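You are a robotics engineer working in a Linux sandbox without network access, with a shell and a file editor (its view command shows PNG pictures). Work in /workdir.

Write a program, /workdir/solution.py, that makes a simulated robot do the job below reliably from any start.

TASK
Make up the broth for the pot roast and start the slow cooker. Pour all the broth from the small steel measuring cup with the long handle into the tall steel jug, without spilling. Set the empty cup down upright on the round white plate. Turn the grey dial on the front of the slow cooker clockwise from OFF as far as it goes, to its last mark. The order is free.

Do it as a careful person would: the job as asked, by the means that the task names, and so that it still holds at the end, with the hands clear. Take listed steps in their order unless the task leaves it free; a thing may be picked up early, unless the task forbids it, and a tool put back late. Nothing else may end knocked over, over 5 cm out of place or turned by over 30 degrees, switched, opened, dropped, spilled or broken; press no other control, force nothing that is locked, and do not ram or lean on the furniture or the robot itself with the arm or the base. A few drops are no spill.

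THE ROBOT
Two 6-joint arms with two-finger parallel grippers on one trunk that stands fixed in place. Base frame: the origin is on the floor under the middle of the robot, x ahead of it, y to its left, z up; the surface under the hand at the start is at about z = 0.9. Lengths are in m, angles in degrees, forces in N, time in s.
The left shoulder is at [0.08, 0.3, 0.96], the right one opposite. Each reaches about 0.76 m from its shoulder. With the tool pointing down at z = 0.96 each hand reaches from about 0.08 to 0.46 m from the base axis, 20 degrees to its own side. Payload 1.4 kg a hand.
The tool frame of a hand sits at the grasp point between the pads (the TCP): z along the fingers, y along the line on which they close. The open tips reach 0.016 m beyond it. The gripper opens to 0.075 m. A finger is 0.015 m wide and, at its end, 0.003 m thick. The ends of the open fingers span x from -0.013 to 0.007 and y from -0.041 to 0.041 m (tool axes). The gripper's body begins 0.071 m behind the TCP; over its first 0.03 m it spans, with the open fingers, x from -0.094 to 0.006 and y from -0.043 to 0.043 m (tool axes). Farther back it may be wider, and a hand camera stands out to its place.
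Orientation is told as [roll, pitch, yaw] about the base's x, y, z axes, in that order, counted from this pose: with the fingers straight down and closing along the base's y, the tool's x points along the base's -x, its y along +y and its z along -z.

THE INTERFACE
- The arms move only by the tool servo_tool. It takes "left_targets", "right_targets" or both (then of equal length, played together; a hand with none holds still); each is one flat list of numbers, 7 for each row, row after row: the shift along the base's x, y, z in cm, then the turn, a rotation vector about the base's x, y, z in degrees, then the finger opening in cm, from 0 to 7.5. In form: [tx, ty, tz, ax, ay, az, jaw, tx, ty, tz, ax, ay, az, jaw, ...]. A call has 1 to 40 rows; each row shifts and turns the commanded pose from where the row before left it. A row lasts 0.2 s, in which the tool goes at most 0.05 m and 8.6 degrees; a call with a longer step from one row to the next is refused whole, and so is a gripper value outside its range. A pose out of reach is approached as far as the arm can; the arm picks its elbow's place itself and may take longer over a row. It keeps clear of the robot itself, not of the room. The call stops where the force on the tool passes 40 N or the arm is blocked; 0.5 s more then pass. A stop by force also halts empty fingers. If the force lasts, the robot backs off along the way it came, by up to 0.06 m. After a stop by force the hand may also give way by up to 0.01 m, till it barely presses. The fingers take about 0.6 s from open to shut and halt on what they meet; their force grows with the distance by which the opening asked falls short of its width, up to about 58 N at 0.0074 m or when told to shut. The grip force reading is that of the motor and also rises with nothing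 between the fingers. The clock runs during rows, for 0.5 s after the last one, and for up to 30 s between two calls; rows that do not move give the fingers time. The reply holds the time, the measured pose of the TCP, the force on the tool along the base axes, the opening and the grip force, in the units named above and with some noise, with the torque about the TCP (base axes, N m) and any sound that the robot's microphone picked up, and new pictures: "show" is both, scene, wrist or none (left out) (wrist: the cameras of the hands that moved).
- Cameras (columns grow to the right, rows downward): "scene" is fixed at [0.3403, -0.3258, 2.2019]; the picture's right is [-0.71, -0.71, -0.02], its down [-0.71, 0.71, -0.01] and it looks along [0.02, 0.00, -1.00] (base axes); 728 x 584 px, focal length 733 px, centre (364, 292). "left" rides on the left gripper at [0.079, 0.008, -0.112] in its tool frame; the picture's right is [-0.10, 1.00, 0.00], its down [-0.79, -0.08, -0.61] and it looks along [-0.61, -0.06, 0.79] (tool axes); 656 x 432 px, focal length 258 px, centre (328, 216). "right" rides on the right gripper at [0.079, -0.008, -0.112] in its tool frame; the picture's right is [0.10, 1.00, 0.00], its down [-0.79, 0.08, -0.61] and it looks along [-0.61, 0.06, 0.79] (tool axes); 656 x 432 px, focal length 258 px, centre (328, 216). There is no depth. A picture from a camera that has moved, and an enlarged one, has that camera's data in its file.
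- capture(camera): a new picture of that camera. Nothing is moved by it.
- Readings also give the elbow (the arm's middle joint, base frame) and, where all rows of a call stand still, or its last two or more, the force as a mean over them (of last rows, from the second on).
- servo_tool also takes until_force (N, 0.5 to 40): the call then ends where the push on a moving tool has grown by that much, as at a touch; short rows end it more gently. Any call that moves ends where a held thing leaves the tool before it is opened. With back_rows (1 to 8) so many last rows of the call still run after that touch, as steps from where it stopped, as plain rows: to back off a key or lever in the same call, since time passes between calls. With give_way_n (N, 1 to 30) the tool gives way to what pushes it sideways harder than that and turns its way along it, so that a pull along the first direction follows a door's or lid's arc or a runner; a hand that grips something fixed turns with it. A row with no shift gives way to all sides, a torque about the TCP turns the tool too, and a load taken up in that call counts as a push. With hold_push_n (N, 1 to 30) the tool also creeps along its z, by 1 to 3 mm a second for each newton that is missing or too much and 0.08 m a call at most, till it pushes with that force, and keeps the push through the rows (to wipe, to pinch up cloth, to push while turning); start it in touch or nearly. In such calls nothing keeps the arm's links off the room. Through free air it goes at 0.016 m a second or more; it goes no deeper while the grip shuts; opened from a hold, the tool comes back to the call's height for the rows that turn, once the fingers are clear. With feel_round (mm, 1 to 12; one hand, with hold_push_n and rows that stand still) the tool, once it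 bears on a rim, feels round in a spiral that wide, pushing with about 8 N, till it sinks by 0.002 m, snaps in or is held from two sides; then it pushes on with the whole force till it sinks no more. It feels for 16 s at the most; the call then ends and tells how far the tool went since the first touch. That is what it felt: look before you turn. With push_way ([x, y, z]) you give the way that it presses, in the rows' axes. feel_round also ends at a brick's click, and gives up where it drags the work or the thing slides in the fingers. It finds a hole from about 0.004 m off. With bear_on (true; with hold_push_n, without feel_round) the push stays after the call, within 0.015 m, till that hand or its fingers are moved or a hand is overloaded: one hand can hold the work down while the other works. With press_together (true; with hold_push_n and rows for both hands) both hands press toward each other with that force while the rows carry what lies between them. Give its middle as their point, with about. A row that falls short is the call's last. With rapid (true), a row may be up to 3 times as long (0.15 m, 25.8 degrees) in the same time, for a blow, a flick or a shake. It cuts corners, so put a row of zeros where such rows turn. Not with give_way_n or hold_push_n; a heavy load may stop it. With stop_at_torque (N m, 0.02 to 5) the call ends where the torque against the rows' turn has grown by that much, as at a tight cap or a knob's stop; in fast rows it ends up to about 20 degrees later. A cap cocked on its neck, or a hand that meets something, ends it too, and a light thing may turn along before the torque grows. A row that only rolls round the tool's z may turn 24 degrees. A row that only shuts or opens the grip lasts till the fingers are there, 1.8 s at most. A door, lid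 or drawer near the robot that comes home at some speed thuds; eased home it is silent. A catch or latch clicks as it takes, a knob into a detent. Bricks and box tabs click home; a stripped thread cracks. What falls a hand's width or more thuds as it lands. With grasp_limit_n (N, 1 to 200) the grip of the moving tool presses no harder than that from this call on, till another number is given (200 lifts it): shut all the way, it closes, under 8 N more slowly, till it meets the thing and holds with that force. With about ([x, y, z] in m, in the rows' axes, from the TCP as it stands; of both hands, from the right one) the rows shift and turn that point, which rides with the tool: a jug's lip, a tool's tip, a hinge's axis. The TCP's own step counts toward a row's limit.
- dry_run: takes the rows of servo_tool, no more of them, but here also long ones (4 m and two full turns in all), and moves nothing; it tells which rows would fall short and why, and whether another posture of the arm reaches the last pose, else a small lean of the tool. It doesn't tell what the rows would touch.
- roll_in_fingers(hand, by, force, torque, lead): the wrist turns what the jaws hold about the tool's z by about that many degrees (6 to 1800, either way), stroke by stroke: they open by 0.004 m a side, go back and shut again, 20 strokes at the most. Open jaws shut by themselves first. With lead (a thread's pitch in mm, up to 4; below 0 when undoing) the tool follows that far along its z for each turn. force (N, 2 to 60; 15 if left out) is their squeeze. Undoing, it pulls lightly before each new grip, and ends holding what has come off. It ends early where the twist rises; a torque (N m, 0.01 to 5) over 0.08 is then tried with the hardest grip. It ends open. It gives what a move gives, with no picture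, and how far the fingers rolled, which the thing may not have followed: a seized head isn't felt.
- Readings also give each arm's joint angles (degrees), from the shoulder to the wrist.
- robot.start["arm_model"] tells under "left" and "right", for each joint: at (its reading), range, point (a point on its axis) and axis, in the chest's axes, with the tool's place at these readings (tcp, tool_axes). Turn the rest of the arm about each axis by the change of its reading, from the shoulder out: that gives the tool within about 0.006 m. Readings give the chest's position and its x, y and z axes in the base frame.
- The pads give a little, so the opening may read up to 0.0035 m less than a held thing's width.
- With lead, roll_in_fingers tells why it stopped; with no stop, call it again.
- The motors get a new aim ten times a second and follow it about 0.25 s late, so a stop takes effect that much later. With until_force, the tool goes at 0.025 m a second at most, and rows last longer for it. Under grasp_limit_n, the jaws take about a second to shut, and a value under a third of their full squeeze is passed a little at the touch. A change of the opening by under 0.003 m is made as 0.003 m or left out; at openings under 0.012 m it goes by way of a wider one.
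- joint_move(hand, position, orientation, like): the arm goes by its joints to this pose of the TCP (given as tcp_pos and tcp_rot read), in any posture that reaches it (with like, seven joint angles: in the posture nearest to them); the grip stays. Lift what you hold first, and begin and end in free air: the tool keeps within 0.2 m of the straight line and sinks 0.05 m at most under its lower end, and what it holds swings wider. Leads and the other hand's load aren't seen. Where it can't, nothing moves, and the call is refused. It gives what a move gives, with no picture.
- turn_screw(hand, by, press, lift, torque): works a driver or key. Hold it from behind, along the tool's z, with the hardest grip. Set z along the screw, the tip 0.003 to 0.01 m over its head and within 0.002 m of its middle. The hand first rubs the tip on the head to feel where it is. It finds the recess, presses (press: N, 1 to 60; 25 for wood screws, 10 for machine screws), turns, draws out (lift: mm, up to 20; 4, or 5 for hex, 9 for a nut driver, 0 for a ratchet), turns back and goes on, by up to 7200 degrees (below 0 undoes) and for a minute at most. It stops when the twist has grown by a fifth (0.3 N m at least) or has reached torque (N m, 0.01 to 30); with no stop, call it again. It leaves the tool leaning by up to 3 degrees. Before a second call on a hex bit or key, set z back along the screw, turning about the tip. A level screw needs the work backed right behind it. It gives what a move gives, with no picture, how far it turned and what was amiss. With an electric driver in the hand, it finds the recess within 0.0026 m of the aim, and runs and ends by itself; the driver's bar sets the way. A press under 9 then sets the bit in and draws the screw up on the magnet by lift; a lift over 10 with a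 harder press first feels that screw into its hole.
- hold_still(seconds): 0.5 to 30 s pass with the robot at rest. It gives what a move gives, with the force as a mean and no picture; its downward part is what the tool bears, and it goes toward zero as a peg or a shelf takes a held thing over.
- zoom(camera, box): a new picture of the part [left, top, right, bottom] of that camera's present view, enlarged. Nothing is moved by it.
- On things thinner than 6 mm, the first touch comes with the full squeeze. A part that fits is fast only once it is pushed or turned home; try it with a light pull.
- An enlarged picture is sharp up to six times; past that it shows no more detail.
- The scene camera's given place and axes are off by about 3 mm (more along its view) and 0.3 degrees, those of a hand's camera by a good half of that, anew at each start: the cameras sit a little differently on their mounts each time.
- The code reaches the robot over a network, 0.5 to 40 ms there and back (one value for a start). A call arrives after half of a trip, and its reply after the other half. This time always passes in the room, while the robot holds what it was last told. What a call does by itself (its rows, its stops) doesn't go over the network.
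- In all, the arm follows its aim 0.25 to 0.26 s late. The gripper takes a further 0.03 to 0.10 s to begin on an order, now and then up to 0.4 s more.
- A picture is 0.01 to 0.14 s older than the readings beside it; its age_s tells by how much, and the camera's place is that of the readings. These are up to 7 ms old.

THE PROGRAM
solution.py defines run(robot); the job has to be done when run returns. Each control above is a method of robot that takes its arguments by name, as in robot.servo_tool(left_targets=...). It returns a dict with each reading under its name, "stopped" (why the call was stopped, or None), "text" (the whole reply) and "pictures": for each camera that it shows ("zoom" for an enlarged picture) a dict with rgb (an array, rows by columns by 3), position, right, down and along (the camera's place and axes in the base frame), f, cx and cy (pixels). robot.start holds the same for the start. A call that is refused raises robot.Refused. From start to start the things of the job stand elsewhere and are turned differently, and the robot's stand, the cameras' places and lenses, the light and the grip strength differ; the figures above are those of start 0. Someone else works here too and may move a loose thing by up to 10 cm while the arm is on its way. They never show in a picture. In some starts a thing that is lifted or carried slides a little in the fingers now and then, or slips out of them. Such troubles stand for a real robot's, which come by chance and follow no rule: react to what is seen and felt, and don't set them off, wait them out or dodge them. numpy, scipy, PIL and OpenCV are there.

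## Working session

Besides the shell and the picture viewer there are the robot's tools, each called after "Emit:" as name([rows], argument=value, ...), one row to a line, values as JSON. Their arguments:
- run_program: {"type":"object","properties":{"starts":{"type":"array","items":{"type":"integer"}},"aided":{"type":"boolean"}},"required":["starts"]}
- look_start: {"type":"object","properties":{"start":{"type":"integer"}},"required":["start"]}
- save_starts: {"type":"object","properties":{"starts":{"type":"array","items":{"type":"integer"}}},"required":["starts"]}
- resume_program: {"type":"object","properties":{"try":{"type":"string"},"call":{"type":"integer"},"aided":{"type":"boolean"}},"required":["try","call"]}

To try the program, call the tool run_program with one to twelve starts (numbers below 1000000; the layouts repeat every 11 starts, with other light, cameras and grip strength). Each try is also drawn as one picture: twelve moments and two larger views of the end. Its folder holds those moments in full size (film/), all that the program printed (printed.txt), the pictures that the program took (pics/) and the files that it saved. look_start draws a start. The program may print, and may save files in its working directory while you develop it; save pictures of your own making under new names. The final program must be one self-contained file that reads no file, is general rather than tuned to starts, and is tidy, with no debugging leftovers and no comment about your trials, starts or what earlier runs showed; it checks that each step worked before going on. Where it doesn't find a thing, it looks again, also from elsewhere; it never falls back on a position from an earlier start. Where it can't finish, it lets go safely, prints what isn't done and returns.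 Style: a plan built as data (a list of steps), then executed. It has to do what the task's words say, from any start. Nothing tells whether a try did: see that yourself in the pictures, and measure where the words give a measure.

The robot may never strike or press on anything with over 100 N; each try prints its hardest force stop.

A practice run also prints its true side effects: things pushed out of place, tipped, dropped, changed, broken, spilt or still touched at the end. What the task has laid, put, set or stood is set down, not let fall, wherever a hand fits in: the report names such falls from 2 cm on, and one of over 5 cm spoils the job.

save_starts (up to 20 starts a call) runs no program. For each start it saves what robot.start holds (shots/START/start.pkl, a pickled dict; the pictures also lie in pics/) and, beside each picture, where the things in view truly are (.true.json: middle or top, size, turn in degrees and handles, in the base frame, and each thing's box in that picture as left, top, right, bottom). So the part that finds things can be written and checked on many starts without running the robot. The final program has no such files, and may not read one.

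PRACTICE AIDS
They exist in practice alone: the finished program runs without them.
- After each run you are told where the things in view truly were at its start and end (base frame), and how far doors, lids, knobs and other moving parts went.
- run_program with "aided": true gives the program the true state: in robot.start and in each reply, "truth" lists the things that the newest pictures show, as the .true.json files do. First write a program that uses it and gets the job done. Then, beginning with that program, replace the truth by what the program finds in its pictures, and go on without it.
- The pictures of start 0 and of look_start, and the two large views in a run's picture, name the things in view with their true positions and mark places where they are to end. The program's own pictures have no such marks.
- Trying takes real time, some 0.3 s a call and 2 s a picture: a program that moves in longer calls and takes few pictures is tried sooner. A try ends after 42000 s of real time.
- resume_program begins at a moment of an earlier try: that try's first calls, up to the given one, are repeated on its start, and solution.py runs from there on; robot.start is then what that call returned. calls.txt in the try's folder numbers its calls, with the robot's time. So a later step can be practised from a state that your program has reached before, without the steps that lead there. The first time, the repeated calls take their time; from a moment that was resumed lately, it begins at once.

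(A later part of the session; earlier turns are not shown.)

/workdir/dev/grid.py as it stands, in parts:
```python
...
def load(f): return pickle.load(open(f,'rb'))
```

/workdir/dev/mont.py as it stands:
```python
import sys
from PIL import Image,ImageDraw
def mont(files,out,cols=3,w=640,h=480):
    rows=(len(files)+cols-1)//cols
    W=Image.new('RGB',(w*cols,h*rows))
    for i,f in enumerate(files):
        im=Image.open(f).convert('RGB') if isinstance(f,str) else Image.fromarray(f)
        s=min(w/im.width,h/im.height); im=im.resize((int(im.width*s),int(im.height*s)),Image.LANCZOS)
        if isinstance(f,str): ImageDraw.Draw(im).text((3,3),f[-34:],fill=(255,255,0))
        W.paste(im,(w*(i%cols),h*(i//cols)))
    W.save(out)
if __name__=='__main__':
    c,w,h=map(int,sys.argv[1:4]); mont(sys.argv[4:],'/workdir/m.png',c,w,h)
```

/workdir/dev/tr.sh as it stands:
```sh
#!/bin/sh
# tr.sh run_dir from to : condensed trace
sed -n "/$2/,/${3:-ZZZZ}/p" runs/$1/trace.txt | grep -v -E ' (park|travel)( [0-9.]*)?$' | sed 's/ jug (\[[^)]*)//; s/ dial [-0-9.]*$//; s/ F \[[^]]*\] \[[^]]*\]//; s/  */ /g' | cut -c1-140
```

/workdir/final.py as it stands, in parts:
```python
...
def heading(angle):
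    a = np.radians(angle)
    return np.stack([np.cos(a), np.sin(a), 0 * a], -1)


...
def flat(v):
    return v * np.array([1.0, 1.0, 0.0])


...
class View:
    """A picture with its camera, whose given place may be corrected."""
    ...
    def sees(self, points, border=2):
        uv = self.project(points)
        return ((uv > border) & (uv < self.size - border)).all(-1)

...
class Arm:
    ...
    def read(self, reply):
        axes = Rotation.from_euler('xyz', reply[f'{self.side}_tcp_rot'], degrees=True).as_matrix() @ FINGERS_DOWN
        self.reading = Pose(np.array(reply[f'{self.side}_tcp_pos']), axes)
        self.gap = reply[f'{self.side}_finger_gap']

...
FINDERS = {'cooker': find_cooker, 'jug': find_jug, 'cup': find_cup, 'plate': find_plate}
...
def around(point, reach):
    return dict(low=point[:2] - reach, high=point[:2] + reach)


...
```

View /workdir/runs/018_start6/film.png

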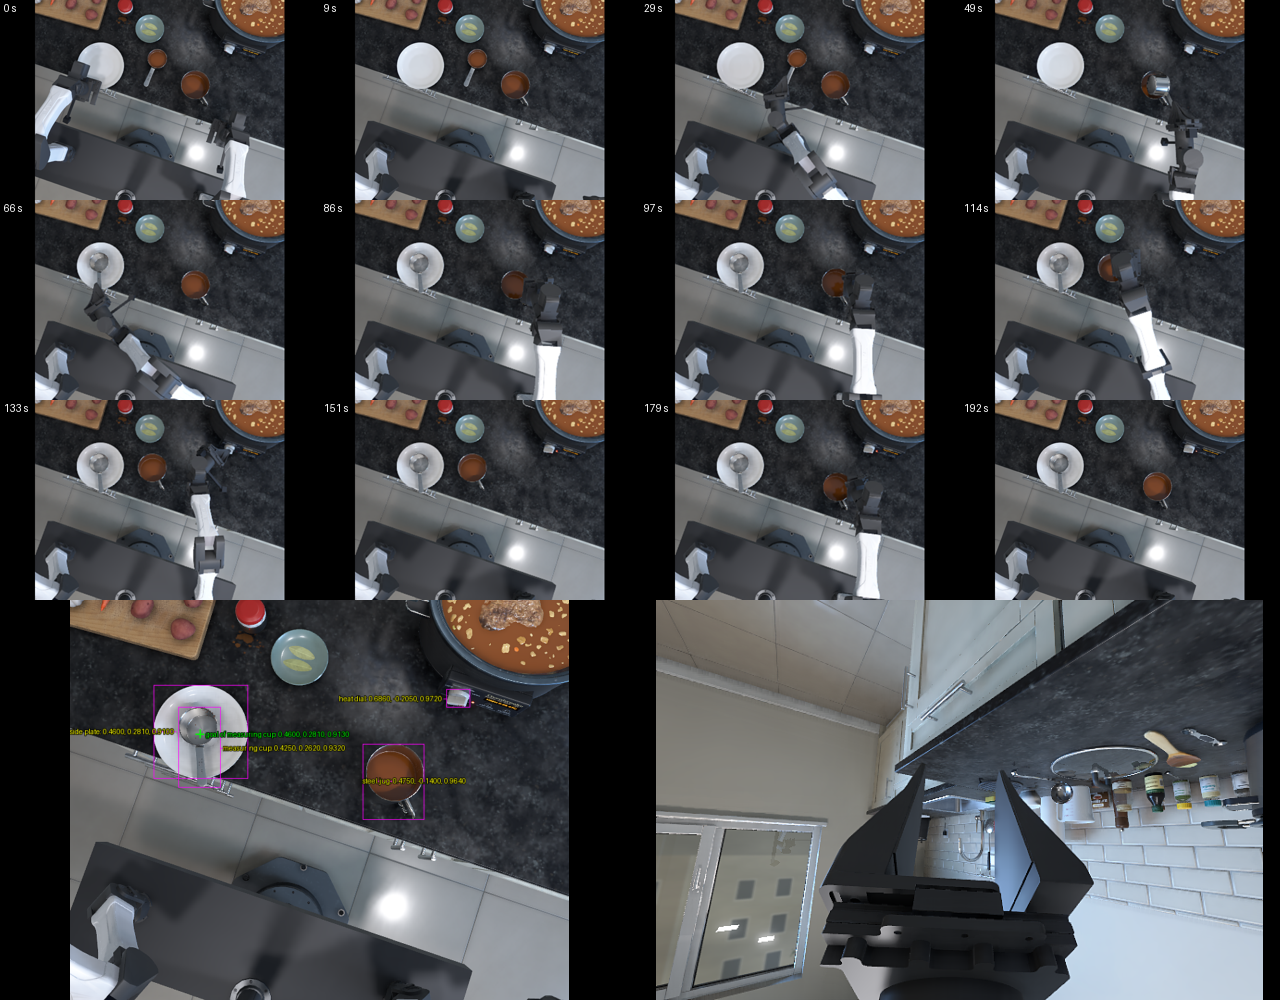

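```bash
cd /workdir && dev/tr.sh 018_start6 'STEP pour' 'STEP make'; echo; dev/tr.sh 018_start2 'STEP pour' 'STEP make'
```

```text
 8.5 STEP pour the broth into the jug
 8.5 locate jug
 8.5 pic p06_sz # 10 cup ([0.517, 0.063, 0.926], 175.0, 0)
 8.5 jug [ 0.494 -0.118 1.027] yaw -128 merit 0.58
 8.5 locate plate
 8.5 pic p07_sz # 11 cup ([0.517, 0.063, 0.926], 175.0, 0)
 8.5 plate [0.467 0.28 0.92 ] yaw 2 merit 0.54
 8.5 locate cup
 8.5 pic p08_sz # 12 cup ([0.517, 0.063, 0.926], 175.0, 0)
 8.5 cup [0.562 0.058 0.951] yaw 175 merit 0.89
 8.5 safest take the cup where it has to go: right risk 0.37 cost 0.87 lean 90 at [ 0.102 0. -0.001]
 8.5 lift_cup
 18.3 r # 13 29 [0.474 0.038 1.046] err [ 2. -2. 5.] [ 0.6 -0.1 -0.1] gap 0.0359 0.0 
 18.3 pic p09_r # 14 cup ([0.517, 0.063, 0.926], 175.0, 0)
 18.3 sight merit 0.64 shift [ 0.483 5.1 -2.683] turn [-1.2 1.5 1.3]
 18.3 learn [ 0. 0.2 0.5 -1.5 1.1 0.2] [-2. -1. -0.]
 20.9 r # 15 9 [0.409 0.045 0.97 ] err [-1. 2. -0.] [-0.3 0. 0.5] gap 0.0359 0.0 
 21.8 r # 16 2 [0.409 0.046 0.958] err [-1. 2. -2.] [-0.5 0.1 0.5] gap 0.0359 0.1 
 22.5 r # 17 1 [0.41 0.044 0.959] err [-0. 0. -1.] [-0.4 -0. 0.1] gap 0.0359 0.0 
 23.5 r # 18 2 [0.409 0.044 0.95 ] err [-1. 0. 0.] [-0.1 -0.1 0.1] gap 0.0359 0.0 
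 25.6 r # 19 8 [0.456 0.065 0.95 ] err [-4. -2. -0.] [ 0.6 -0.3 -0.2] gap 0.0359 0.1 
 26.3 r # 20 1 [0.46 0.068 0.951] err [0. 1. 1.] [ 0.2 -0.1 -0.3] gap 0.0359 0.0 
 27.8 r # 21 3 [0.462 0.069 0.96 ] err [ 2. 2. 10.] [ 1.4 -1.7 0. ] gap 0.0019 52.8 
 28.5 r # 22 1 [0.462 0.07 0.961] err [ 2. 3. -1.] [-0.1 -0.5 0.4] gap 0.0019 52.7 
 29.9 r # 23 4 [0.46 0.067 0.963] err [ 0. 1. -22.] [-3.2 3.7 0.4] gap 0.0019 53.1 
 31.2 r # 24 4 [0.46 0.066 0.974] err [ -0. -1. -11.] [-1.2 1.4 -0.3] gap 0.0019 52.8 
 32.1 r # 25 2 [0.46 0.066 0.98 ] err [-0. -1. -5.] [-0.3 0.3 -0.1] gap 0.0019 52.9 
 32.8 r # 26 1 [0.46 0.065 0.981] err [ 0. -2. -4.] [-0.5 0. -0.2] gap 0.0019 52.9 
 32.8 safest pour: right risk 0.00 cost 0.00 lean 90 at [ 0.102 0. -0.001]
 38.3 r # 27 24 [ 0.376 -0.06 1.109] err [ 3. -0. 12.] [ 0.9 -1.3 -0.2] gap 0.0019 53.5 
 39.0 r # 28 1 [ 0.376 -0.06 1.109] err [ 3. -0. 12.] [ 0.9 -1.3 -0.2] gap 0.0019 53.1 
 39.9 r # 29 2 [ 0.374 -0.06 1.099] err [ 0. -0. 2.] [ 0.2 -0.3 -0.1] gap 0.0019 53.1 
 39.9 pic p10_sz # 30 cup ([0.43, -0.07, 1.074], 173.0, 1)
 39.9 jug [ 0.495 -0.121 1.027] yaw -130 merit 0.31
 39.9 find_rim [ 0.474 -0.075 1.101] yaw 2 merit 0.75
 39.9 line_up [-0.001 0.001 0. ]
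 40.9 r # 31 1 [ 0.375 -0.061 1.099] err [-0. 0. 2.] [ 0.2 -0.3 -0.2] gap 0.0019 52.6 
 48.6 r # 32 36 [ 0.429 -0.194 1.137] err [-2. 1. 7.] [-0.6 2.2 -2.4] gap 0.0016 52.7 
 52.6 r # 33 17 [ 0.375 -0.06 1.107] err [-0. 1. 10.] [ 1. -1.3 0. ] gap 0.0016 52.9 
 52.6 pic p11_sz # 34 cup ([0.431, -0.072, 1.083], 170.0, 1)
 52.6 find_rim [ 0.473 -0.082 1.11 ] yaw 2 merit 0.62
 52.6 STEP set the empty cup on the plate
 52.6 locate plate
 52.6 pic p12_sz # 35 cup ([0.431, -0.072, 1.083], 170.0, 1)
 52.6 plate [0.467 0.28 0.92 ] yaw 1 merit 0.54
 60.1 r # 36 33 [0.376 0.236 1. ] err [ 1. -1. 9.] [ 1.4 -0.3 -0.7] gap 0.0016 53.0 
 60.9 r # 37 1 [0.375 0.237 1.001] err [ 0. -0. 10.] [ 1.5 -0.3 -0.7] gap 0.0016 52.5 
 61.8 r # 38 2 [0.373 0.238 0.993] err [-2. 1. 2.] [ 0.8 -0.1 0.6] gap 0.0016 52.8 
 62.5 r # 39 1 [0.374 0.237 0.991] err [-0. 0. -0.] [ 0.3 -0.1 0.3] gap 0.0016 52.7 
 62.5 pic p13_sz # 40 cup ([0.427, 0.259, 0.96], -158.0, 1)
 62.5 plate [0.467 0.28 0.92 ] yaw 4 merit 0.50
 62.5 find_rim [0.469 0.273 0.992] yaw 3 merit 0.58
 62.5 line_up [ 0.003 -0.008 0. ]
 62.5 put_down
 63.9 r # 41 3 [0.373 0.241 0.974] err [ 2. -3. 2.] [ 0.4 -0.7 -0.1] gap 0.0016 53.1 
 64.7 r # 42 1 [0.372 0.245 0.974] err [1. 0. 2.] [ 0.4 -0.2 -0.2] gap 0.0016 52.8 
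 66.0 r # 43 4 [0.374 0.244 0.973] err [ 3. -1. 11.] [ 1.2 0.7 -0.4] gap 0.0016 53.1 
 66.7 r # 44 1 [0.374 0.245 0.972] err [ 3. 0. 15.] [ 1.8 0.4 -0.4] gap 0.0016 52.8 
 67.4 r # 45 1 [0.374 0.245 0.972] err [4. 0. 9.] [ 1.8 0.4 -0.4] gap 0.0016 52.9 
 67.4 let_go
 68.8 r # 46 3 [0.373 0.245 0.962] err [ 2. -0. -1.] [ 0.1 1.9 -0.2] gap 0.0354 0.1 
 71.1 r # 47 9 [0.339 0.196 0.945] err [ 1. 0. -21.] [-2.7 1.4 0.4] gap 0.0354 0.0 
 72.2 r # 48 3 [0.338 0.194 0.984] err [ -0. -2. -22.] [-2.4 1.3 0.4] gap 0.0354 0.0 
 80.5 r # 49 38 [ 0.171 -0.491 1.128] err [ 1. -1. 8.] [ 0. 0.9 -0.7] gap 0.0354 0.0 
 80.5 locate cup
 80.5 pic p14_sz # 50 cup ([0.425, 0.262, 0.932], -156.0, 0)
 80.5 cup [0.469 0.279 0.951] yaw -157 merit 0.35
 80.5 locate plate
 80.5 pic p15_sz # 51 cup ([0.425, 0.262, 0.932], -156.0, 0)
 80.5 plate [0.466 0.281 0.92 ] yaw 2 merit 0.52
 80.5 STEP make room in front of the dial

 8.9 STEP pour the broth into the jug
 8.9 locate jug
 8.9 pic p06_sz # 10 cup ([0.471, 0.08, 0.926], 174.0, 0)
 8.9 jug [ 0.552 -0.168 1.027] yaw -124 merit 0.61
 8.9 locate plate
 8.9 pic p07_sz # 11 cup ([0.471, 0.08, 0.926], 174.0, 0)
 8.9 plate [0.458 0.287 0.92 ] yaw 1 merit 0.60
 8.9 locate cup
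 8.9 pic p08_sz # 12 cup ([0.471, 0.08, 0.926], 174.0, 0)
 8.9 cup [0.512 0.084 0.951] yaw 175 merit 0.96
 8.9 safest take the cup where it has to go: right risk 0.35 cost 0.84 lean 90 at [ 0.102 0. -0.001]
 8.9 lift_cup
 18.7 r # 13 28 [0.426 0.057 1.043] err [ 0. -2. 2.] [ 0.3 0.1 -0.1] gap 0.036 0.1 
 18.7 pic p09_r # 14 cup ([0.471, 0.08, 0.926], 174.0, 0)
 18.7 sight merit 0.73 shift [ 2.46 -13.652 -15.601] turn [ 3. 3. -2.2]
 18.7 learn [ 0.8 -0.3 -0.8 0. -1.2 -3.8] [-2. 4. 0.]
 21.3 r # 15 9 [0.366 0.061 0.972] err [1. 1. 2.] [-0.5 -0.3 0.3] gap 0.036 0.1 
 22.2 r # 16 2 [0.366 0.062 0.962] err [1. 1. 2.] [-0.4 -0.3 0.3] gap 0.036 0.1 
 23.2 r # 17 2 [0.367 0.062 0.951] err [1. 2. 1.] [-0.4 -0.2 0.3] gap 0.036 0.1 
 23.9 r # 18 1 [0.366 0.061 0.95 ] err [ 0. 0. -0.] [-0.3 -0.1 0.3] gap 0.036 0.1 
 26.0 r # 19 8 [0.407 0.091 0.95 ] err [-3. -1. 0.] [ 0.6 -0.1 0.1] gap 0.036 0.2 
 26.8 r # 20 1 [0.41 0.092 0.948] err [-0. -1. -2.] [-0.3 0.4 0. ] gap 0.036 0.0 
 28.1 r # 21 3 [0.411 0.093 0.953] err [1. 1. 3.] [ 0.2 -0.4 0.1] gap 0.0022 52.0 
 29.0 r # 22 2 [0.411 0.093 0.955] err [ 1. 1. -7.] [-0.3 0. 0.1] gap 0.0022 52.2 
 30.3 r # 23 4 [0.409 0.091 0.96 ] err [ -1. -1. -25.] [-3.2 3.4 0.2] gap 0.0022 51.9 
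 31.9 r # 24 4 [0.411 0.09 0.977] err [ 1. -3. -8.] [-0.6 0.7 -0.2] gap 0.0022 52.1 
 32.8 r # 25 2 [0.41 0.092 0.982] err [ 0. -0. -3.] [-0.4 0. -0.1] gap 0.0022 52.0 
 33.5 r # 26 1 [0.411 0.093 0.987] err [1. 0. 2.] [ 0. -0.3 -0.1] gap 0.0022 52.5 
 33.5 safest pour: right risk 0.00 cost 0.00 lean 90 at [ 0.102 0. -0.001]
 39.2 r # 27 25 [ 0.446 -0.073 1.114] err [-0. 4. 17.] [ 0.6 -1.7 0.1] gap 0.0022 52.2 
 39.9 r # 28 1 [ 0.446 -0.073 1.114] err [-0. 4. 17.] [ 0.6 -1.7 0.1] gap 0.0022 51.4 
 41.0 r # 29 3 [ 0.446 -0.078 1.099] err [-0. -1. 2.] [ 0.2 -0.8 -0.1] gap 0.0022 51.9 
 41.0 pic p10_sz # 30 cup ([0.498, -0.114, 1.081], 155.0, 2)
 41.0 jug [ 0.553 -0.171 1.027] yaw -126 merit 0.34
 41.0 find_rim [ 0.535 -0.125 1.101] yaw 1 merit 0.75
 41.0 line_up [-0.005 -0. 0. ]
 42.0 r # 31 1 [ 0.449 -0.079 1.093] err [-2. -2. -4.] [-0.4 -0.2 -0.3] gap 0.0022 51.8 
 42.8 r # 32 1 [ 0.452 -0.076 1.096] err [ 1. 0. -1.] [ 0.3 -0. -0.1] gap 0.0022 52.1 
 50.5 r # 33 36 [ 0.494 -0.235 1.155] err [ 0. 2. 11.] [ 0.2 2.5 -2.8] gap 0.002 52.5 
 54.4 r # 34 17 [ 0.454 -0.077 1.111] err [ 3. -0. 14.] [ 1.8 -1.4 0.2] gap 0.002 52.2 
 54.4 pic p11_sz # 35 cup ([0.503, -0.123, 1.093], 148.0, 4)
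 54.4 find_rim [ 0.535 -0.141 1.113] yaw 3 merit 0.66
 54.4 STEP set the empty cup on the plate
 54.4 locate plate
 54.4 pic p12_sz # 36 cup ([0.503, -0.123, 1.093], 148.0, 4)
 54.4 plate [0.458 0.287 0.92 ] yaw 1 merit 0.60
 62.8 r # 37 37 [0.363 0.259 1.004] err [ 3. -0. 13.] [ 1.9 0.1 -0.2] gap 0.0015 51.9 
 63.5 r # 38 1 [0.363 0.259 1.005] err [ 3. -0. 14.] [ 1.9 0.1 -0.2] gap 0.0015 51.6 
 64.5 r # 39 2 [0.36 0.26 0.991] err [-0. 1. 0.] [0.6 0.2 0.2] gap 0.0015 52.1 
 64.5 pic p13_sz # 40 cup ([0.425, 0.262, 0.968], -164.0, 1)
 64.5 plate [0.458 0.287 0.92 ] yaw -1 merit 0.58
 64.5 find_rim [0.462 0.28 0.992] yaw 2 merit 0.65
 64.5 line_up [ 0.004 -0.008 0. ]
 64.5 put_down
 65.8 r # 41 3 [0.355 0.265 0.97 ] err [-0. -2. -2.] [ 0.3 -0.6 0.4] gap 0.0015 51.7 
 66.5 r # 42 1 [0.356 0.267 0.971] err [ 0. 0. -1.] [-0.1 0.2 0. ] gap 0.0015 51.8 
 67.9 r # 43 4 [0.357 0.267 0.967] err [ 1. -0. 5.] [-0.1 0.9 -0. ] gap 0.0015 51.9 
 68.6 r # 44 1 [0.357 0.267 0.965] err [ 1. -0. 8.] [0.5 0.6 0. ] gap 0.0015 51.8 
 69.3 r # 45 1 [0.357 0.267 0.966] err [ 1. -0. 3.] [0.5 0.6 0. ] gap 0.0015 52.3 
 69.3 let_go
 70.6 r # 46 3 [0.357 0.267 0.962] err [ 1. -0. -1.] [-0.3 0.9 -0. ] gap 0.0355 0.0 
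 73.0 r # 47 9 [0.325 0.217 0.951] err [ 2. -0. -15.] [-2. 0.8 0.2] gap 0.0355 0.1 
 74.1 r # 48 3 [0.324 0.216 0.99 ] err [ 1. -1. -16.] [-1.7 0.7 0.2] gap 0.0355 0.0 
 82.6 r # 49 39 [ 0.17 -0.492 1.126] err [-0. -1. 6.] [ 0.1 0.2 -1. ] gap 0.0355 0.0 
 82.6 locate cup
 82.6 pic p14_sz # 50 cup ([0.419, 0.269, 0.932], -165.0, 0)
 82.6 cup [0.456 0.287 0.951] yaw -165 merit 0.55
 82.6 locate plate
 82.6 pic p15_sz # 51 cup ([0.419, 0.269, 0.932], -165.0, 0)
 82.6 plate [0.458 0.287 0.92 ] yaw 3 merit 0.57
 82.6 STEP make room in front of the dial
```

```bash
cd /workdir && dev/tr.sh 018_start2 'STEP make' | cut -c1-130; ls runs/018_start2 runs/018_start2/film
```

```text
 82.6 STEP make room in front of the dial
 82.6 locate jug
 82.6 pic p16_sz # 52 cup ([0.419, 0.269, 0.932], -165.0, 0)
 82.6 jug [ 0.552 -0.168 1.027] yaw -124 merit 0.59
 82.6 safest reach the dial: right risk 0.36 cost 0.39 lean 67 at [-0.028 -0. 0.003]
 82.6 safest move the jug aside: right risk 0.24 cost 0.81 lean 42 at [ 0.04 0.034 -0.012]
 82.6 move_jug
 82.6 safest move the jug: right risk 0.24 cost 0.25 lean 42 at [ 0.04 0.034 -0.012]
 88.0 r # 53 17 [ 0.529 -0.218 1.094] err [-2. 3. 4.] [-0.1 -0.4 0.3] gap 0.0445 0.0 
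 88.0 pic p17_r # 54 cup ([0.419, 0.269, 0.932], -165.0, 0)
 88.0 sight merit 0.71 shift [-9.653 -0.941 5.652] turn [0.9 1.9 2.4]
 88.0 learn [ 1.1 0.4 -0.3 -1.8 0.6 -2.5] [-2. 6. -0.]
 89.4 r # 55 3 [ 0.557 -0.22 1.059] err [-0. 1. 2.] [-0.1 -0. -0.6] gap 0.0445 0.0 
 91.3 r # 56 7 [ 0.558 -0.219 1.009] err [ 0. 1. -6.] [-0.3 1.1 -0.5] gap 0.0445 0.2 
 92.0 r # 57 1 [ 0.557 -0.22 1.015] err [-1. -0. -0.] [ 0.2 -0. 0.3] gap 0.0445 0.0 
 93.6 r # 58 3 [ 0.557 -0.22 1.015] err [-1. 0. -0.] [0.3 0.1 0.6] gap 0.005 51.7 
 94.7 r # 59 3 [ 0.55 -0.223 1.016] err [ -6. -3. -16.] [-0.9 2.5 0.1] gap 0.0047 51.7 
 95.8 r # 60 3 [ 0.549 -0.223 1.018] err [ -8. -3. -14.] [-1.1 3.7 -0. ] gap 0.0047 52.1 
 96.9 r # 61 3 [ 0.55 -0.223 1.019] err [ -7. -2. -14.] [-1.2 3.4 -0.1] gap 0.0047 51.7 
 98.1 r # 62 3 [ 0.557 -0.221 1.024] err [ 0. -1. -9.] [-0.4 1.3 -0.1] gap 0.0047 52.0 
 99.0 r # 63 2 [ 0.558 -0.222 1.028] err [ 1. -1. -5.] [-0.1 0.5 -0. ] gap 0.0047 52.1 
 104.5 r # 64 25 [ 0.538 -0.486 1.045] err [ 6. 5. 12.] [ 3.8 -2.6 -1.9] gap 0.005 52.4 
 104.5 put_down
 105.2 r # 65 1 [ 0.538 -0.486 1.045] err [ 6. 5. 14.] [ 3.8 -2.7 -1.9] gap 0.005 52.0 
 106.4 r # 66 3 [ 0.534 -0.488 1.035] err [1. 2. 5.] [ 1.2 -1.1 1. ] gap 0.005 51.9 
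 107.2 r # 67 1 [ 0.532 -0.493 1.034] err [ 0. -2. 3.] [-0.2 -0.4 0.1] gap 0.005 51.7 
 109.1 r # 68 7 [ 0.525 -0.493 1.014] err [-7. -3. -6.] [-0.2 2.3 -0.4] gap 0.0047 51.9 
 109.8 r # 69 1 [ 0.524 -0.494 1.014] err [-8. -3. -1.] [-0.3 2. -0.5] gap 0.0047 51.8 
 110.6 r # 70 1 [ 0.525 -0.494 1.014] err [-7. -3. 3.] [-0.6 1.3 -0.5] gap 0.0047 51.2 
 111.3 r # 71 1 [ 0.525 -0.494 1.014] err [-7. -3. 8.] [-0.7 1. -0.4] gap 0.0047 52.4 
 112.0 r # 72 1 [ 0.525 -0.494 1.014] err [-7. -3. 2.] [-0.7 1. -0.4] gap 0.0047 52.3 
 112.0 let_go
 113.4 r # 73 3 [ 0.531 -0.494 1.018] err [-1. -3. 6.] [-0.4 -0.4 -0.4] gap 0.0447 0.1 
 115.3 r # 74 7 [ 0.533 -0.494 1.064] err [2. 0. 1.] [-0.1 -0.8 0. ] gap 0.0447 0.0 
 116.4 r # 75 3 [ 0.532 -0.494 1.097] err [ 1. 1. -6.] [0.6 0.6 0.1] gap 0.0447 0.1 
 119.5 r # 76 12 [ 0.175 -0.49 1.127] err [5. 1. 7.] [-1.1 -0.6 0.3] gap 0.0447 0.0 
 119.5 locate jug
 119.5 pic p18_sz # 77 cup ([0.419, 0.269, 0.932], -165.0, 0)
 119.5 jug [ 0.514 -0.447 1.027] yaw -122 merit 0.62
 119.5 STEP turn the dial to its last mark
 119.5 safest reach the dial: right risk 0.36 cost 0.39 lean 67 at [-0.028 -0. 0.003]
 125.2 r # 78 24 [ 0.601 -0.195 0.978] err [-3. 0. 4.] [ 0.5 -0.4 -0.4] gap 0.0357 0.0 
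 125.2 pic p19_r # 79 cup ([0.419, 0.269, 0.932], -165.0, 0)
 125.2 pic p20_rz # 80 cup ([0.419, 0.269, 0.932], -165.0, 0)
 125.2 sight merit 0.60 shift [ 6.473 6.345 -6.358] turn [ 1.4 0.6 -0.5]
 125.2 learn [ 1. -0.3 0.1 -2.2 1.2 -4. ] [-7. 4. -0.]
 125.2 dial_angle [-62. 1.95]
 127.3 r # 81 6 [ 0.602 -0.194 0.97 ] err [-2. 0. -3.] [0.2 0.3 0.3] gap 0.0357 0.2 
 129.0 r # 82 6 [ 0.637 -0.192 0.973] err [-3. 3. -1.] [ 0.2 -0.1 0.1] gap 0.0357 0.1 
 129.7 r # 83 1 [ 0.64 -0.195 0.974] err [ 0. -0. 0.] [-0. 0.1 -0.1] gap 0.0357 0.0 
 131.0 r # 84 4 [ 0.664 -0.195 0.973] err [-0. -0. -0.] [-0. 0.1 -0.1] gap 0.0357 0.1 
 133.0 r # 85 3 [ 0.664 -0.195 0.972] err [ 0. 0. -2.] [ 1.2 -0.3 -0.4] gap 0.011 29.6 
 140.0 r # 86 30 [ 0.67 -0.199 0.97 ] err [ 5. 3. -3.] [-6. -2.6 0.2] gap 0.013 33.5 heard: click, click, click
 141.9 r # 87 4 [ 0.669 -0.199 0.97 ] err [ 5. 2. -3.] [-1.5 -2.6 0.8] gap 0.0112 30.1 
 143.6 r # 88 3 [ 0.668 -0.201 0.965] err [ 4. 0. -9.] [-1. -0.8 0.7] gap 0.0362 0.1 
 145.9 r # 89 9 [ 0.607 -0.203 0.961] err [ 3. -1. -12.] [-0.2 0.5 0.5] gap 0.0362 0.0 
 145.9 pic p21_r # 90 cup ([0.419, 0.269, 0.932], -165.0, 0)
 145.9 pic p22_rz # 91 cup ([0.419, 0.269, 0.932], -165.0, 0)
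 145.9 sight merit 0.51 shift [ 4.233 0.487 -3.817] turn [-0.2 1.8 0.8]
 145.9 learn [ 1. -0.4 0.7 -3.6 1.5 -4. ] [-11. 4. -0.]
 145.9 dial_angle [61. 1.39]
 151.8 r # 92 24 [ 0.169 -0.492 1.125] err [-1. -2. 5.] [-0.1 -0.5 1. ] gap 0.0362 0.2 
 151.8 STEP put the jug back
 151.8 locate jug
 151.8 pic p23_sz # 93 cup ([0.419, 0.269, 0.932], -165.0, 0)
 151.8 jug [ 0.514 -0.447 1.027] yaw -122 merit 0.61
 151.8 move_jug
 151.8 safest move the jug: right risk 0.24 cost 0.25 lean 42 at [ 0.042 0.033 -0.012]
 155.0 r # 94 11 [ 0.492 -0.501 1.094] err [-0. -2. 4.] [-0.7 -0.1 -0.3] gap 0.0452 0.2 
 155.0 pic p24_r # 95 cup ([0.419, 0.269, 0.932], -165.0, 0)
 155.0 sight merit 0.70 shift [-3.927 -5.955 2.389] turn [-1.4 0.5 -4.2]
 155.0 learn [ 1.3 0.1 0.9 -3.9 -1.2 -6.1] [-10. 2. -0.]
 156.4 r # 96 3 [ 0.518 -0.498 1.062] err [-1. 1. 5.] [-0.3 -0.7 0.6] gap 0.0452 0.0 
 157.1 r # 97 1 [ 0.52 -0.499 1.052] err [ 1. -0. -5.] [0.4 0.5 0.1] gap 0.0452 0.0 
 158.9 r # 98 6 [ 0.522 -0.499 1.002] err [ 3. -0. -13.] [0.9 1.4 0.1] gap 0.0452 0.1 
 159.8 r # 99 2 [ 0.519 -0.498 1.015] err [-1. 1. -0.] [-0. -0. -0.4] gap 0.0452 0.2 
 161.3 r # 100 3 [ 0.519 -0.497 1.015] err [-0. 2. 0.] [ 0.2 -0.1 -0.2] gap 0.0053 52.3 
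 162.4 r # 101 3 [ 0.512 -0.498 1.017] err [ -7. 1. -15.] [ 0.2 2.4 -0.3] gap 0.0053 52.1 
 163.7 r # 102 3 [ 0.512 -0.5 1.019] err [ -7. -1. -13.] [ 0.4 3.5 -0.4] gap 0.0053 52.0 
 164.8 r # 103 3 [ 0.516 -0.5 1.02 ] err [ -3. -2. -13.] [-0.1 2.5 -0.3] gap 0.0053 52.6 
 165.7 r # 104 2 [ 0.519 -0.499 1.025] err [-0. -1. -8.] [ 0.1 1.2 -0.1] gap 0.0055 51.8 
 166.7 r # 105 2 [ 0.519 -0.498 1.03 ] err [ 0. -0. -3.] [0.2 0.5 0. ] gap 0.0055 52.1 
 169.0 r # 106 25 [ 0.545 -0.427 1.091] err [ -12. -207. 58.] [ -0.9 -10.5 1.3] gap 0.0 40.0 stopped in row 7 (right hand): the he
 169.0 TROUBLE move_jug the right arm was stopped: stopped in row 7 (right hand): the held thing left the tool; the commanded pose
 169.0 recover
 169.0 let_go
 170.5 r # 107 3 [ 0.545 -0.427 1.091] err [0. 0. 0.] [ 0. -0. 0.] gap 0.045 0.0 
 172.4 r # 108 7 [ 0.543 -0.426 1.139] err [-2. 1. 3.] [-0.1 -0.5 0. ] gap 0.045 0.0 
 173.5 r # 109 3 [ 0.542 -0.426 1.173] err [-3. 1. -3.] [ 0.2 0.6 -0. ] gap 0.045 0.2 
 176.6 r # 110 12 [ 0.175 -0.493 1.126] err [ 5. -3. 6.] [-1.2 -0.6 0.1] gap 0.045 0.1 
 176.6 locate jug
 176.6 pic p25_sz # 111 cup ([0.419, 0.269, 0.932], -165.0, 0)
 176.6 jug [ 0.522 -0.414 1.027] yaw -120 merit 0.62
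 176.6 move_jug
 176.6 safest move the jug: right risk 0.24 cost 0.25 lean 42 at [ 0.042 0.033 -0.012]
 179.7 r # 112 11 [ 0.497 -0.464 1.09 ] err [-6. 2. 0.] [-0.4 0.5 -0.3] gap 0.045 0.2 
 179.7 pic p26_r # 113 cup ([0.419, 0.269, 0.932], -165.0, 0)
 179.7 sight merit 0.73 shift [-1.186 0.585 -0.354] turn [-0.8 -0.1 -0.3]
 179.7 learn [ 1.2 0.2 0.8 -3.9 -1.6 -6. ] [-9. 1. -0.]
 181.1 r # 114 3 [ 0.531 -0.467 1.061] err [ 2. -1. 4.] [ 0.1 -0.3 0.4] gap 0.045 0.0 
 181.9 r # 115 1 [ 0.53 -0.466 1.05 ] err [ 1. 0. -7.] [0.5 0.6 0. ] gap 0.045 0.0 
 183.6 r # 116 6 [ 0.531 -0.467 1.004] err [ 2. -0. -11.] [0.8 1.2 0. ] gap 0.045 0.0 
 184.7 r # 117 2 [ 0.529 -0.465 1.015] err [-0. 1. 0.] [-0.2 -0. -0. ] gap 0.045 0.0 
 186.0 r # 118 3 [ 0.529 -0.465 1.015] err [-0. 1. 0.] [ 0.1 -0.1 -0. ] gap 0.0055 52.1 
 187.1 r # 119 3 [ 0.524 -0.465 1.018] err [ -5. 1. -16.] [ 0.7 2.5 -0.4] gap 0.0055 52.3 
 188.2 r # 120 3 [ 0.522 -0.466 1.019] err [ -7. -0. -14.] [ 0.3 3.1 -0.5] gap 0.0055 51.4 
 189.4 r # 121 3 [ 0.523 -0.466 1.021] err [ -7. -1. -12.] [-0.2 2.8 -0.1] gap 0.0055 52.3 
 190.3 r # 122 2 [ 0.528 -0.467 1.029] err [-1. -2. -4.] [-0.3 1. -0. ] gap 0.0055 52.6 
 191.2 r # 123 1 [ 0.531 -0.466 1.03 ] err [ 2. -0. -3.] [ 0. 0.2 -0.1] gap 0.0055 52.1 
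 196.3 r # 124 23 [ 0.557 -0.226 1.035] err [-2. -6. 2.] [-3.8 0. 1.7] gap 0.0055 52.4 
 196.3 put_down
 197.1 r # 125 1 [ 0.557 -0.226 1.034] err [-2. -6. 3.] [-3.8 0. 1.7] gap 0.0055 52.0 
 198.0 r # 126 2 [ 0.557 -0.222 1.032] err [-2. -2. 1.] [-1.2 0.3 -0.6] gap 0.0055 51.6 
 198.7 r # 127 1 [ 0.559 -0.219 1.027] err [ 0. 1. -4.] [ 0.2 -0. -0.3] gap 0.0055 51.6 
 201.3 r # 128 9 [ 0.553 -0.223 1.017] err [-5. -4. -4.] [-1.2 1.4 -0.5] gap 0.0053 52.3 
 202.0 r # 129 1 [ 0.553 -0.223 1.017] err [-5. -4. 1.] [-1.3 1.4 -0.4] gap 0.0053 51.6 
 202.7 r # 130 1 [ 0.553 -0.224 1.016] err [-6. -5. 5.] [-1.3 1.1 -0.6] gap 0.0055 51.6 
 203.4 r # 131 1 [ 0.553 -0.225 1.015] err [-6. -5. 9.] [-1.3 0.3 -0.6] gap 0.0055 52.2 
 204.2 r # 132 1 [ 0.553 -0.225 1.016] err [-6. -5. 3.] [-1.3 0.4 -0.6] gap 0.0055 51.6 
 204.2 let_go
 205.7 r # 133 3 [ 0.558 -0.223 1.018] err [-1. -4. 6.] [-0.9 -0.8 -0.6] gap 0.0455 0.1 
 207.6 r # 134 7 [ 0.559 -0.223 1.062] err [ 1. 1. -0.] [ 0.1 -0.5 0. ] gap 0.0455 0.0 
 208.8 r # 135 3 [ 0.558 -0.223 1.104] err [0. 1. 2.] [ 0.1 -0.5 0.1] gap 0.0455 0.0 
 213.0 r # 136 17 [ 0.173 -0.489 1.118] err [ 3. 1. -2.] [-0. -0.2 -0. ] gap 0.0455 0.0 
 213.0 locate jug
 213.0 pic p27_sz # 137 cup ([0.419, 0.269, 0.932], -165.0, 0)
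 213.0 jug [ 0.556 -0.177 1.027] yaw -122 merit 0.60
 213.0 STEP take the hands clear
runs/018_start2:
calls.txt
film
film.png
p01_s.jpg
p01_s.pkl
p02_sz.jpg
p02_sz.pkl
p03_sz.jpg
p03_sz.pkl
p04_sz.jpg
p04_sz.pkl
p05_sz.jpg
p05_sz.pkl
p06_sz.jpg
p06_sz.pkl
p07_sz.jpg
p07_sz.pkl
p08_sz.jpg
p08_sz.pkl
p09_r.jpg
p09_r.pkl
p10_sz.jpg
p10_sz.pkl
p11_sz.jpg
p11_sz.pkl
p12_sz.jpg
p12_sz.pkl
p13_sz.jpg
p13_sz.pkl
p14_sz.jpg
p14_sz.pkl
p15_sz.jpg
p15_sz.pkl
p16_sz.jpg
p16_sz.pkl
p17_r.jpg
p17_r.pkl
p18_sz.jpg
p18_sz.pkl
p19_r.jpg
p19_r.pkl
p20_rz.jpg
p20_rz.pkl
p21_r.jpg
p21_r.pkl
p22_rz.jpg
p22_rz.pkl
p23_sz.jpg
p23_sz.pkl
p24_r.jpg
p24_r.pkl
p25_sz.jpg
p25_sz.pkl
p26_r.jpg
p26_r.pkl
p27_sz.jpg
p27_sz.pkl
pics
printed.txt
solution.py
trace.txt

runs/018_start2/film:
00_0s.png
01_19s.png
02_29s.png
03_63s.png
04_73s.png
05_94s.png
06_105s.png
07_125s.png
08_140s.png
09_170s.png
10_189s.png
11_213s.png
```

```bash
cd /workdir && python3 dev/mont.py 3 480 385 runs/018_start2/p10_sz.jpg runs/018_start2/p11_sz.jpg runs/018_start2/p16_sz.jpg runs/018_start6/p10_sz.jpg runs/018_start6/p11_sz.jpg runs/018_start6/p14_sz.jpg
```

```text
(no output)
```

View /workdir/m.png

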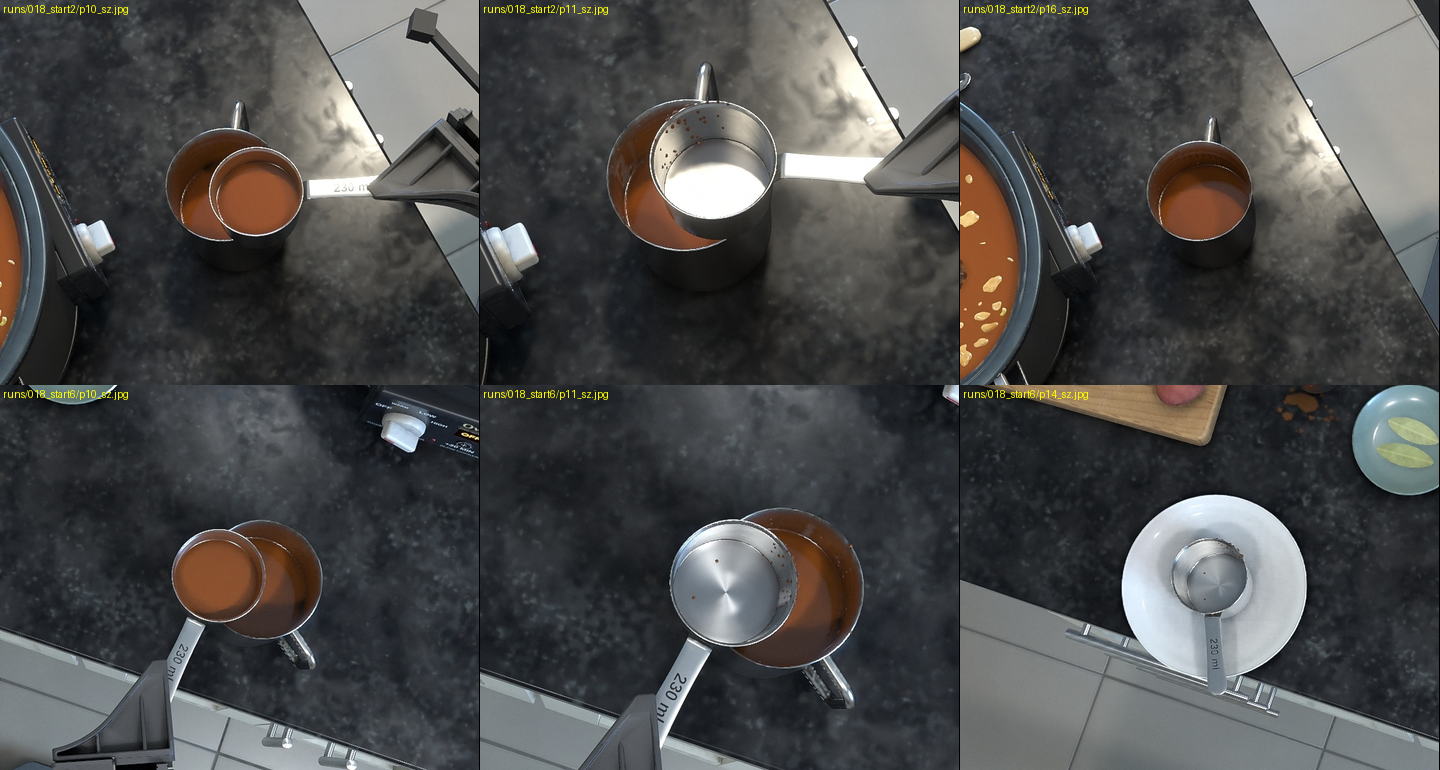

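```bash
cd /workdir && cat dev/v1.py && cat > dev/v4.py <<'EOF'
"""Merits of true and false candidates in the scene pictures of runs: v4.py name runs..."""
import sys,pickle,glob
for f in sorted(glob.glob('/workdir/src/*.py')): exec(open(f).read())
np.set_printoptions(suppress=True,precision=2,linewidth=160)
ALL=[]
def likeliest(found,least):
    ALL[:]=found;return max(found,key=lambda i:i[1],default=None)
def true_of(d,name):
    key={'cup':'measuring cup','jug':'steel jug','plate':'side plate','cooker':'heat dial'}[name]
    t=[t for t in d['truth'] or [] if t['name']==key]
    if not t: return None,None
    t=t[0];c=np.array(t['centre'])
    if name=='cup': return c-.0435*heading(np.float64(t['yaw']))+.0255*Z,t
    if name=='jug': return c+.022*heading(np.float64(t['yaw']))+.0635*Z,t
    return c,t
name=sys.argv[1];T=[];F=[]
for run in sys.argv[2:]:
    for f in sorted(glob.glob(run+'/p*_s*.pkl')):
        d=pickle.load(open(f,'rb'))
        if not d['truth']: continue
        v=View(d['pic']);p,t=true_of(d,name)
        if 'sz' in f:
            ray=v.axes.T@np.r_[(v.size/2-v.centre)/v.f,1];mid=v.eye+ray*(.97-v.eye[2])/ray[2];area=around(mid,.16)
        else: area={}
        try: FINDERS[name](v,**area)
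        except Exception as e: print(f,e);continue
        good=[m for P,m in ALL if p is not None and np.linalg.norm(flat(P.p-p))<.02]
        bad=[(m,P) for P,m in ALL if p is None or np.linalg.norm(flat(P.p-p))>.035]
        if good and v.sees(p,40) and (name!='cup' or p[2]<.965): T.append((max(good),f[5:]))
        if bad and not (name=='cup' and (p is None or p[2]>.965) and d['load']): m,P=max(bad,key=lambda b:b[0]);F.append((m,f[5:],P.p))
T.sort();F.sort(key=lambda x:-x[0])
print(name,len(T),'true:',[(round(float(m),2),f) for m,f in T[:10]]);print(' false:',[(round(float(m),2),f,p) for m,f,p in F[:8]])
EOF
(python3 dev/v4.py cup runs/01[0-9]_*; python3 dev/v4.py cooker runs/01[3-9]_*) > /tmp/a.txt & (python3 dev/v4.py jug runs/01[0-9]_*; python3 dev/v4.py plate runs/01[0-9]_*) > /tmp/b.txt; wait; cat /tmp/a.txt /tmp/b.txt
```

```text
import sys,time,pickle;sys.path.insert(0,'/workdir/dev')
from col import layout
for f in('a_geometry','b_vision'): exec(open(f'/workdir/src/{f}.py').read())
import builtins
what=sys.argv[1]; E=[]; t=time.time()
_l=likeliest
def likeliest(found,least):
    global second
    s=sorted(found,key=lambda i:-i[1]); second=max([m for p,m in s[1:] if np.linalg.norm(p.p-s[0][0].p)>.03] or [0]); return _l(found,least)
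for i in range(100):
    v=View(pickle.load(open(f'/workdir/shots/{i}/start.pkl','rb'))['pictures']['scene']);L=layout(i%11)
    f,tp,ty={'cup':(find_cup,L['cup'],L['hdir']),'jug':(find_jug,L['jug'],L['jdir']),'plate':(find_plate,L['plate'],None),'cooker':(find_cooker,L['piv'],L['ax'])}[what]
    p,m=f(v); e=(p.p-tp)[:2]*1000; a=0 if ty is None else wrap(p.yaw-bearing(ty))
    E.append([*e,a,m,second])
    if np.hypot(*e)>22 or abs(a)>10 or second>.7*m: print(i,np.round(E[-1],2))
E=np.array(E);np.set_printoptions(suppress=True,precision=2);print(what,'pct',np.percentile(E,[0,5,50,95,100],axis=0).T,(time.time()-t)/100)
cup 101 true: [(0.35, '018_start6/p14_sz.pkl'), (0.35, '018_start6/p15_sz.pkl'), (0.45, '013_start6/p40_sz.pkl'), (0.45, '013_start6/p39_sz.pkl'), (0.47, '017_start6/p22_sz.pkl'), (0.51, '016_start6/p12_sz.pkl'), (0.52, '017_start6/p12_sz.pkl'), (0.55, '018_start2/p14_sz.pkl'), (0.55, '018_start2/p15_sz.pkl'), (0.56, '017_start6/p08_sz.pkl')]
 false: [(0.43, '013_start6/p15_sz.pkl', array([ 0.51, -0.11,  0.95])), (0.43, '013_start6/p16_sz.pkl', array([ 0.51, -0.11,  0.95])), (0.42, '013_start6/p35_sz.pkl', array([ 0.51, -0.11,  0.95])), (0.42, '013_start6/p29_sz.pkl', array([ 0.51, -0.11,  0.95])), (0.41, '013_start6/p26_sz.pkl', array([ 0.51, -0.11,  0.95])), (0.41, '013_start6/p32_sz.pkl', array([ 0.51, -0.11,  0.95])), (0.41, '016_start6/p06_sz.pkl', array([ 0.5 , -0.1 ,  0.95])), (0.41, '017_start6/p06_sz.pkl', array([ 0.5 , -0.1 ,  0.95]))]
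cooker 55 true: [(0.22, '016_start6/p02_sz.pkl'), (0.22, '017_start6/p02_sz.pkl'), (0.22, '013_start6/p02_sz.pkl'), (0.22, '014_start6/p02_sz.pkl'), (0.22, '018_start6/p02_sz.pkl'), (0.23, '016_start6/p01_s.pkl'), (0.23, '013_start6/p01_s.pkl'), (0.23, '018_start6/p01_s.pkl'), (0.23, '014_start6/p01_s.pkl'), (0.23, '017_start6/p01_s.pkl')]
 false: [(0.1, '014_start2/p01_s.pkl', array([ 0.75, -0.42,  0.97])), (0.1, '018_start2/p01_s.pkl', array([ 0.75, -0.42,  0.97])), (0.08, '015_start13/p01_s.pkl', array([ 0.94, -0.1 ,  0.97])), (0.08, '014_start6/p02_sz.pkl', array([ 0.85, -0.07,  0.97])), (0.08, '018_start6/p02_sz.pkl', array([ 0.85, -0.07,  0.97])), (0.08, '013_start6/p02_sz.pkl', array([ 0.85, -0.07,  0.97])), (0.08, '016_start6/p02_sz.pkl', array([ 0.85, -0.07,  0.97])), (0.08, '017_start6/p02_sz.pkl', array([ 0.85, -0.07,  0.97]))]
jug 96 true: [(0.31, '018_start6/p10_sz.pkl'), (0.33, '014_start6/p10_sz.pkl'), (0.33, '015_start1/p10_sz.pkl'), (0.34, '013_start6/p21_sz.pkl'), (0.35, '018_start2/p10_sz.pkl'), (0.35, '013_start6/p20_sz.pkl'), (0.36, '014_start9/p10_sz.pkl'), (0.37, '018_start2/p11_sz.pkl'), (0.38, '018_start6/p11_sz.pkl'), (0.4, '014_start6/p11_sz.pkl')]
 false: [(0.24, '017_start6/p01_s.pkl', array([0.56, 0.05, 1.03])), (0.24, '016_start6/p01_s.pkl', array([0.56, 0.05, 1.03])), (0.24, '014_start6/p01_s.pkl', array([0.56, 0.05, 1.03])), (0.24, '018_start6/p01_s.pkl', array([0.56, 0.05, 1.03])), (0.24, '013_start6/p01_s.pkl', array([0.56, 0.05, 1.03])), (0.24, '014_start9/p01_s.pkl', array([ 0.59, -0.  ,  1.03])), (0.24, '013_start9/p01_s.pkl', array([ 0.59, -0.  ,  1.03])), (0.23, '015_start1/p01_s.pkl', array([ 0.51, -0.16,  1.03]))]
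plate 75 true: [(0.45, '013_start9/p05_sz.pkl'), (0.45, '014_start9/p05_sz.pkl'), (0.45, '013_start9/p27_sz.pkl'), (0.45, '013_start9/p29_sz.pkl'), (0.45, '013_start9/p20_sz.pkl'), (0.45, '013_start9/p23_sz.pkl'), (0.45, '013_start9/p21_sz.pkl'), (0.45, '014_start9/p07_sz.pkl'), (0.45, '014_start9/p08_sz.pkl'), (0.45, '013_start9/p26_sz.pkl')]
 false: [(0.14, '017_start6/p01_s.pkl', array([0.7 , 0.44, 0.92])), (0.14, '016_start6/p01_s.pkl', array([0.7 , 0.44, 0.92])), (0.14, '013_start6/p01_s.pkl', array([0.7 , 0.44, 0.92])), (0.14, '018_start6/p01_s.pkl', array([0.7 , 0.44, 0.92])), (0.14, '014_start6/p01_s.pkl', array([0.7 , 0.44, 0.92])), (0.11, '018_start2/p11_sz.pkl', array([ 0.39, -0.25,  0.92])), (0.11, '018_start6/p11_sz.pkl', array([0.41, 0.02, 0.92])), (0.1, '015_start13/p01_s.pkl', array([ 0.77, -0.67,  0.92]))]
```

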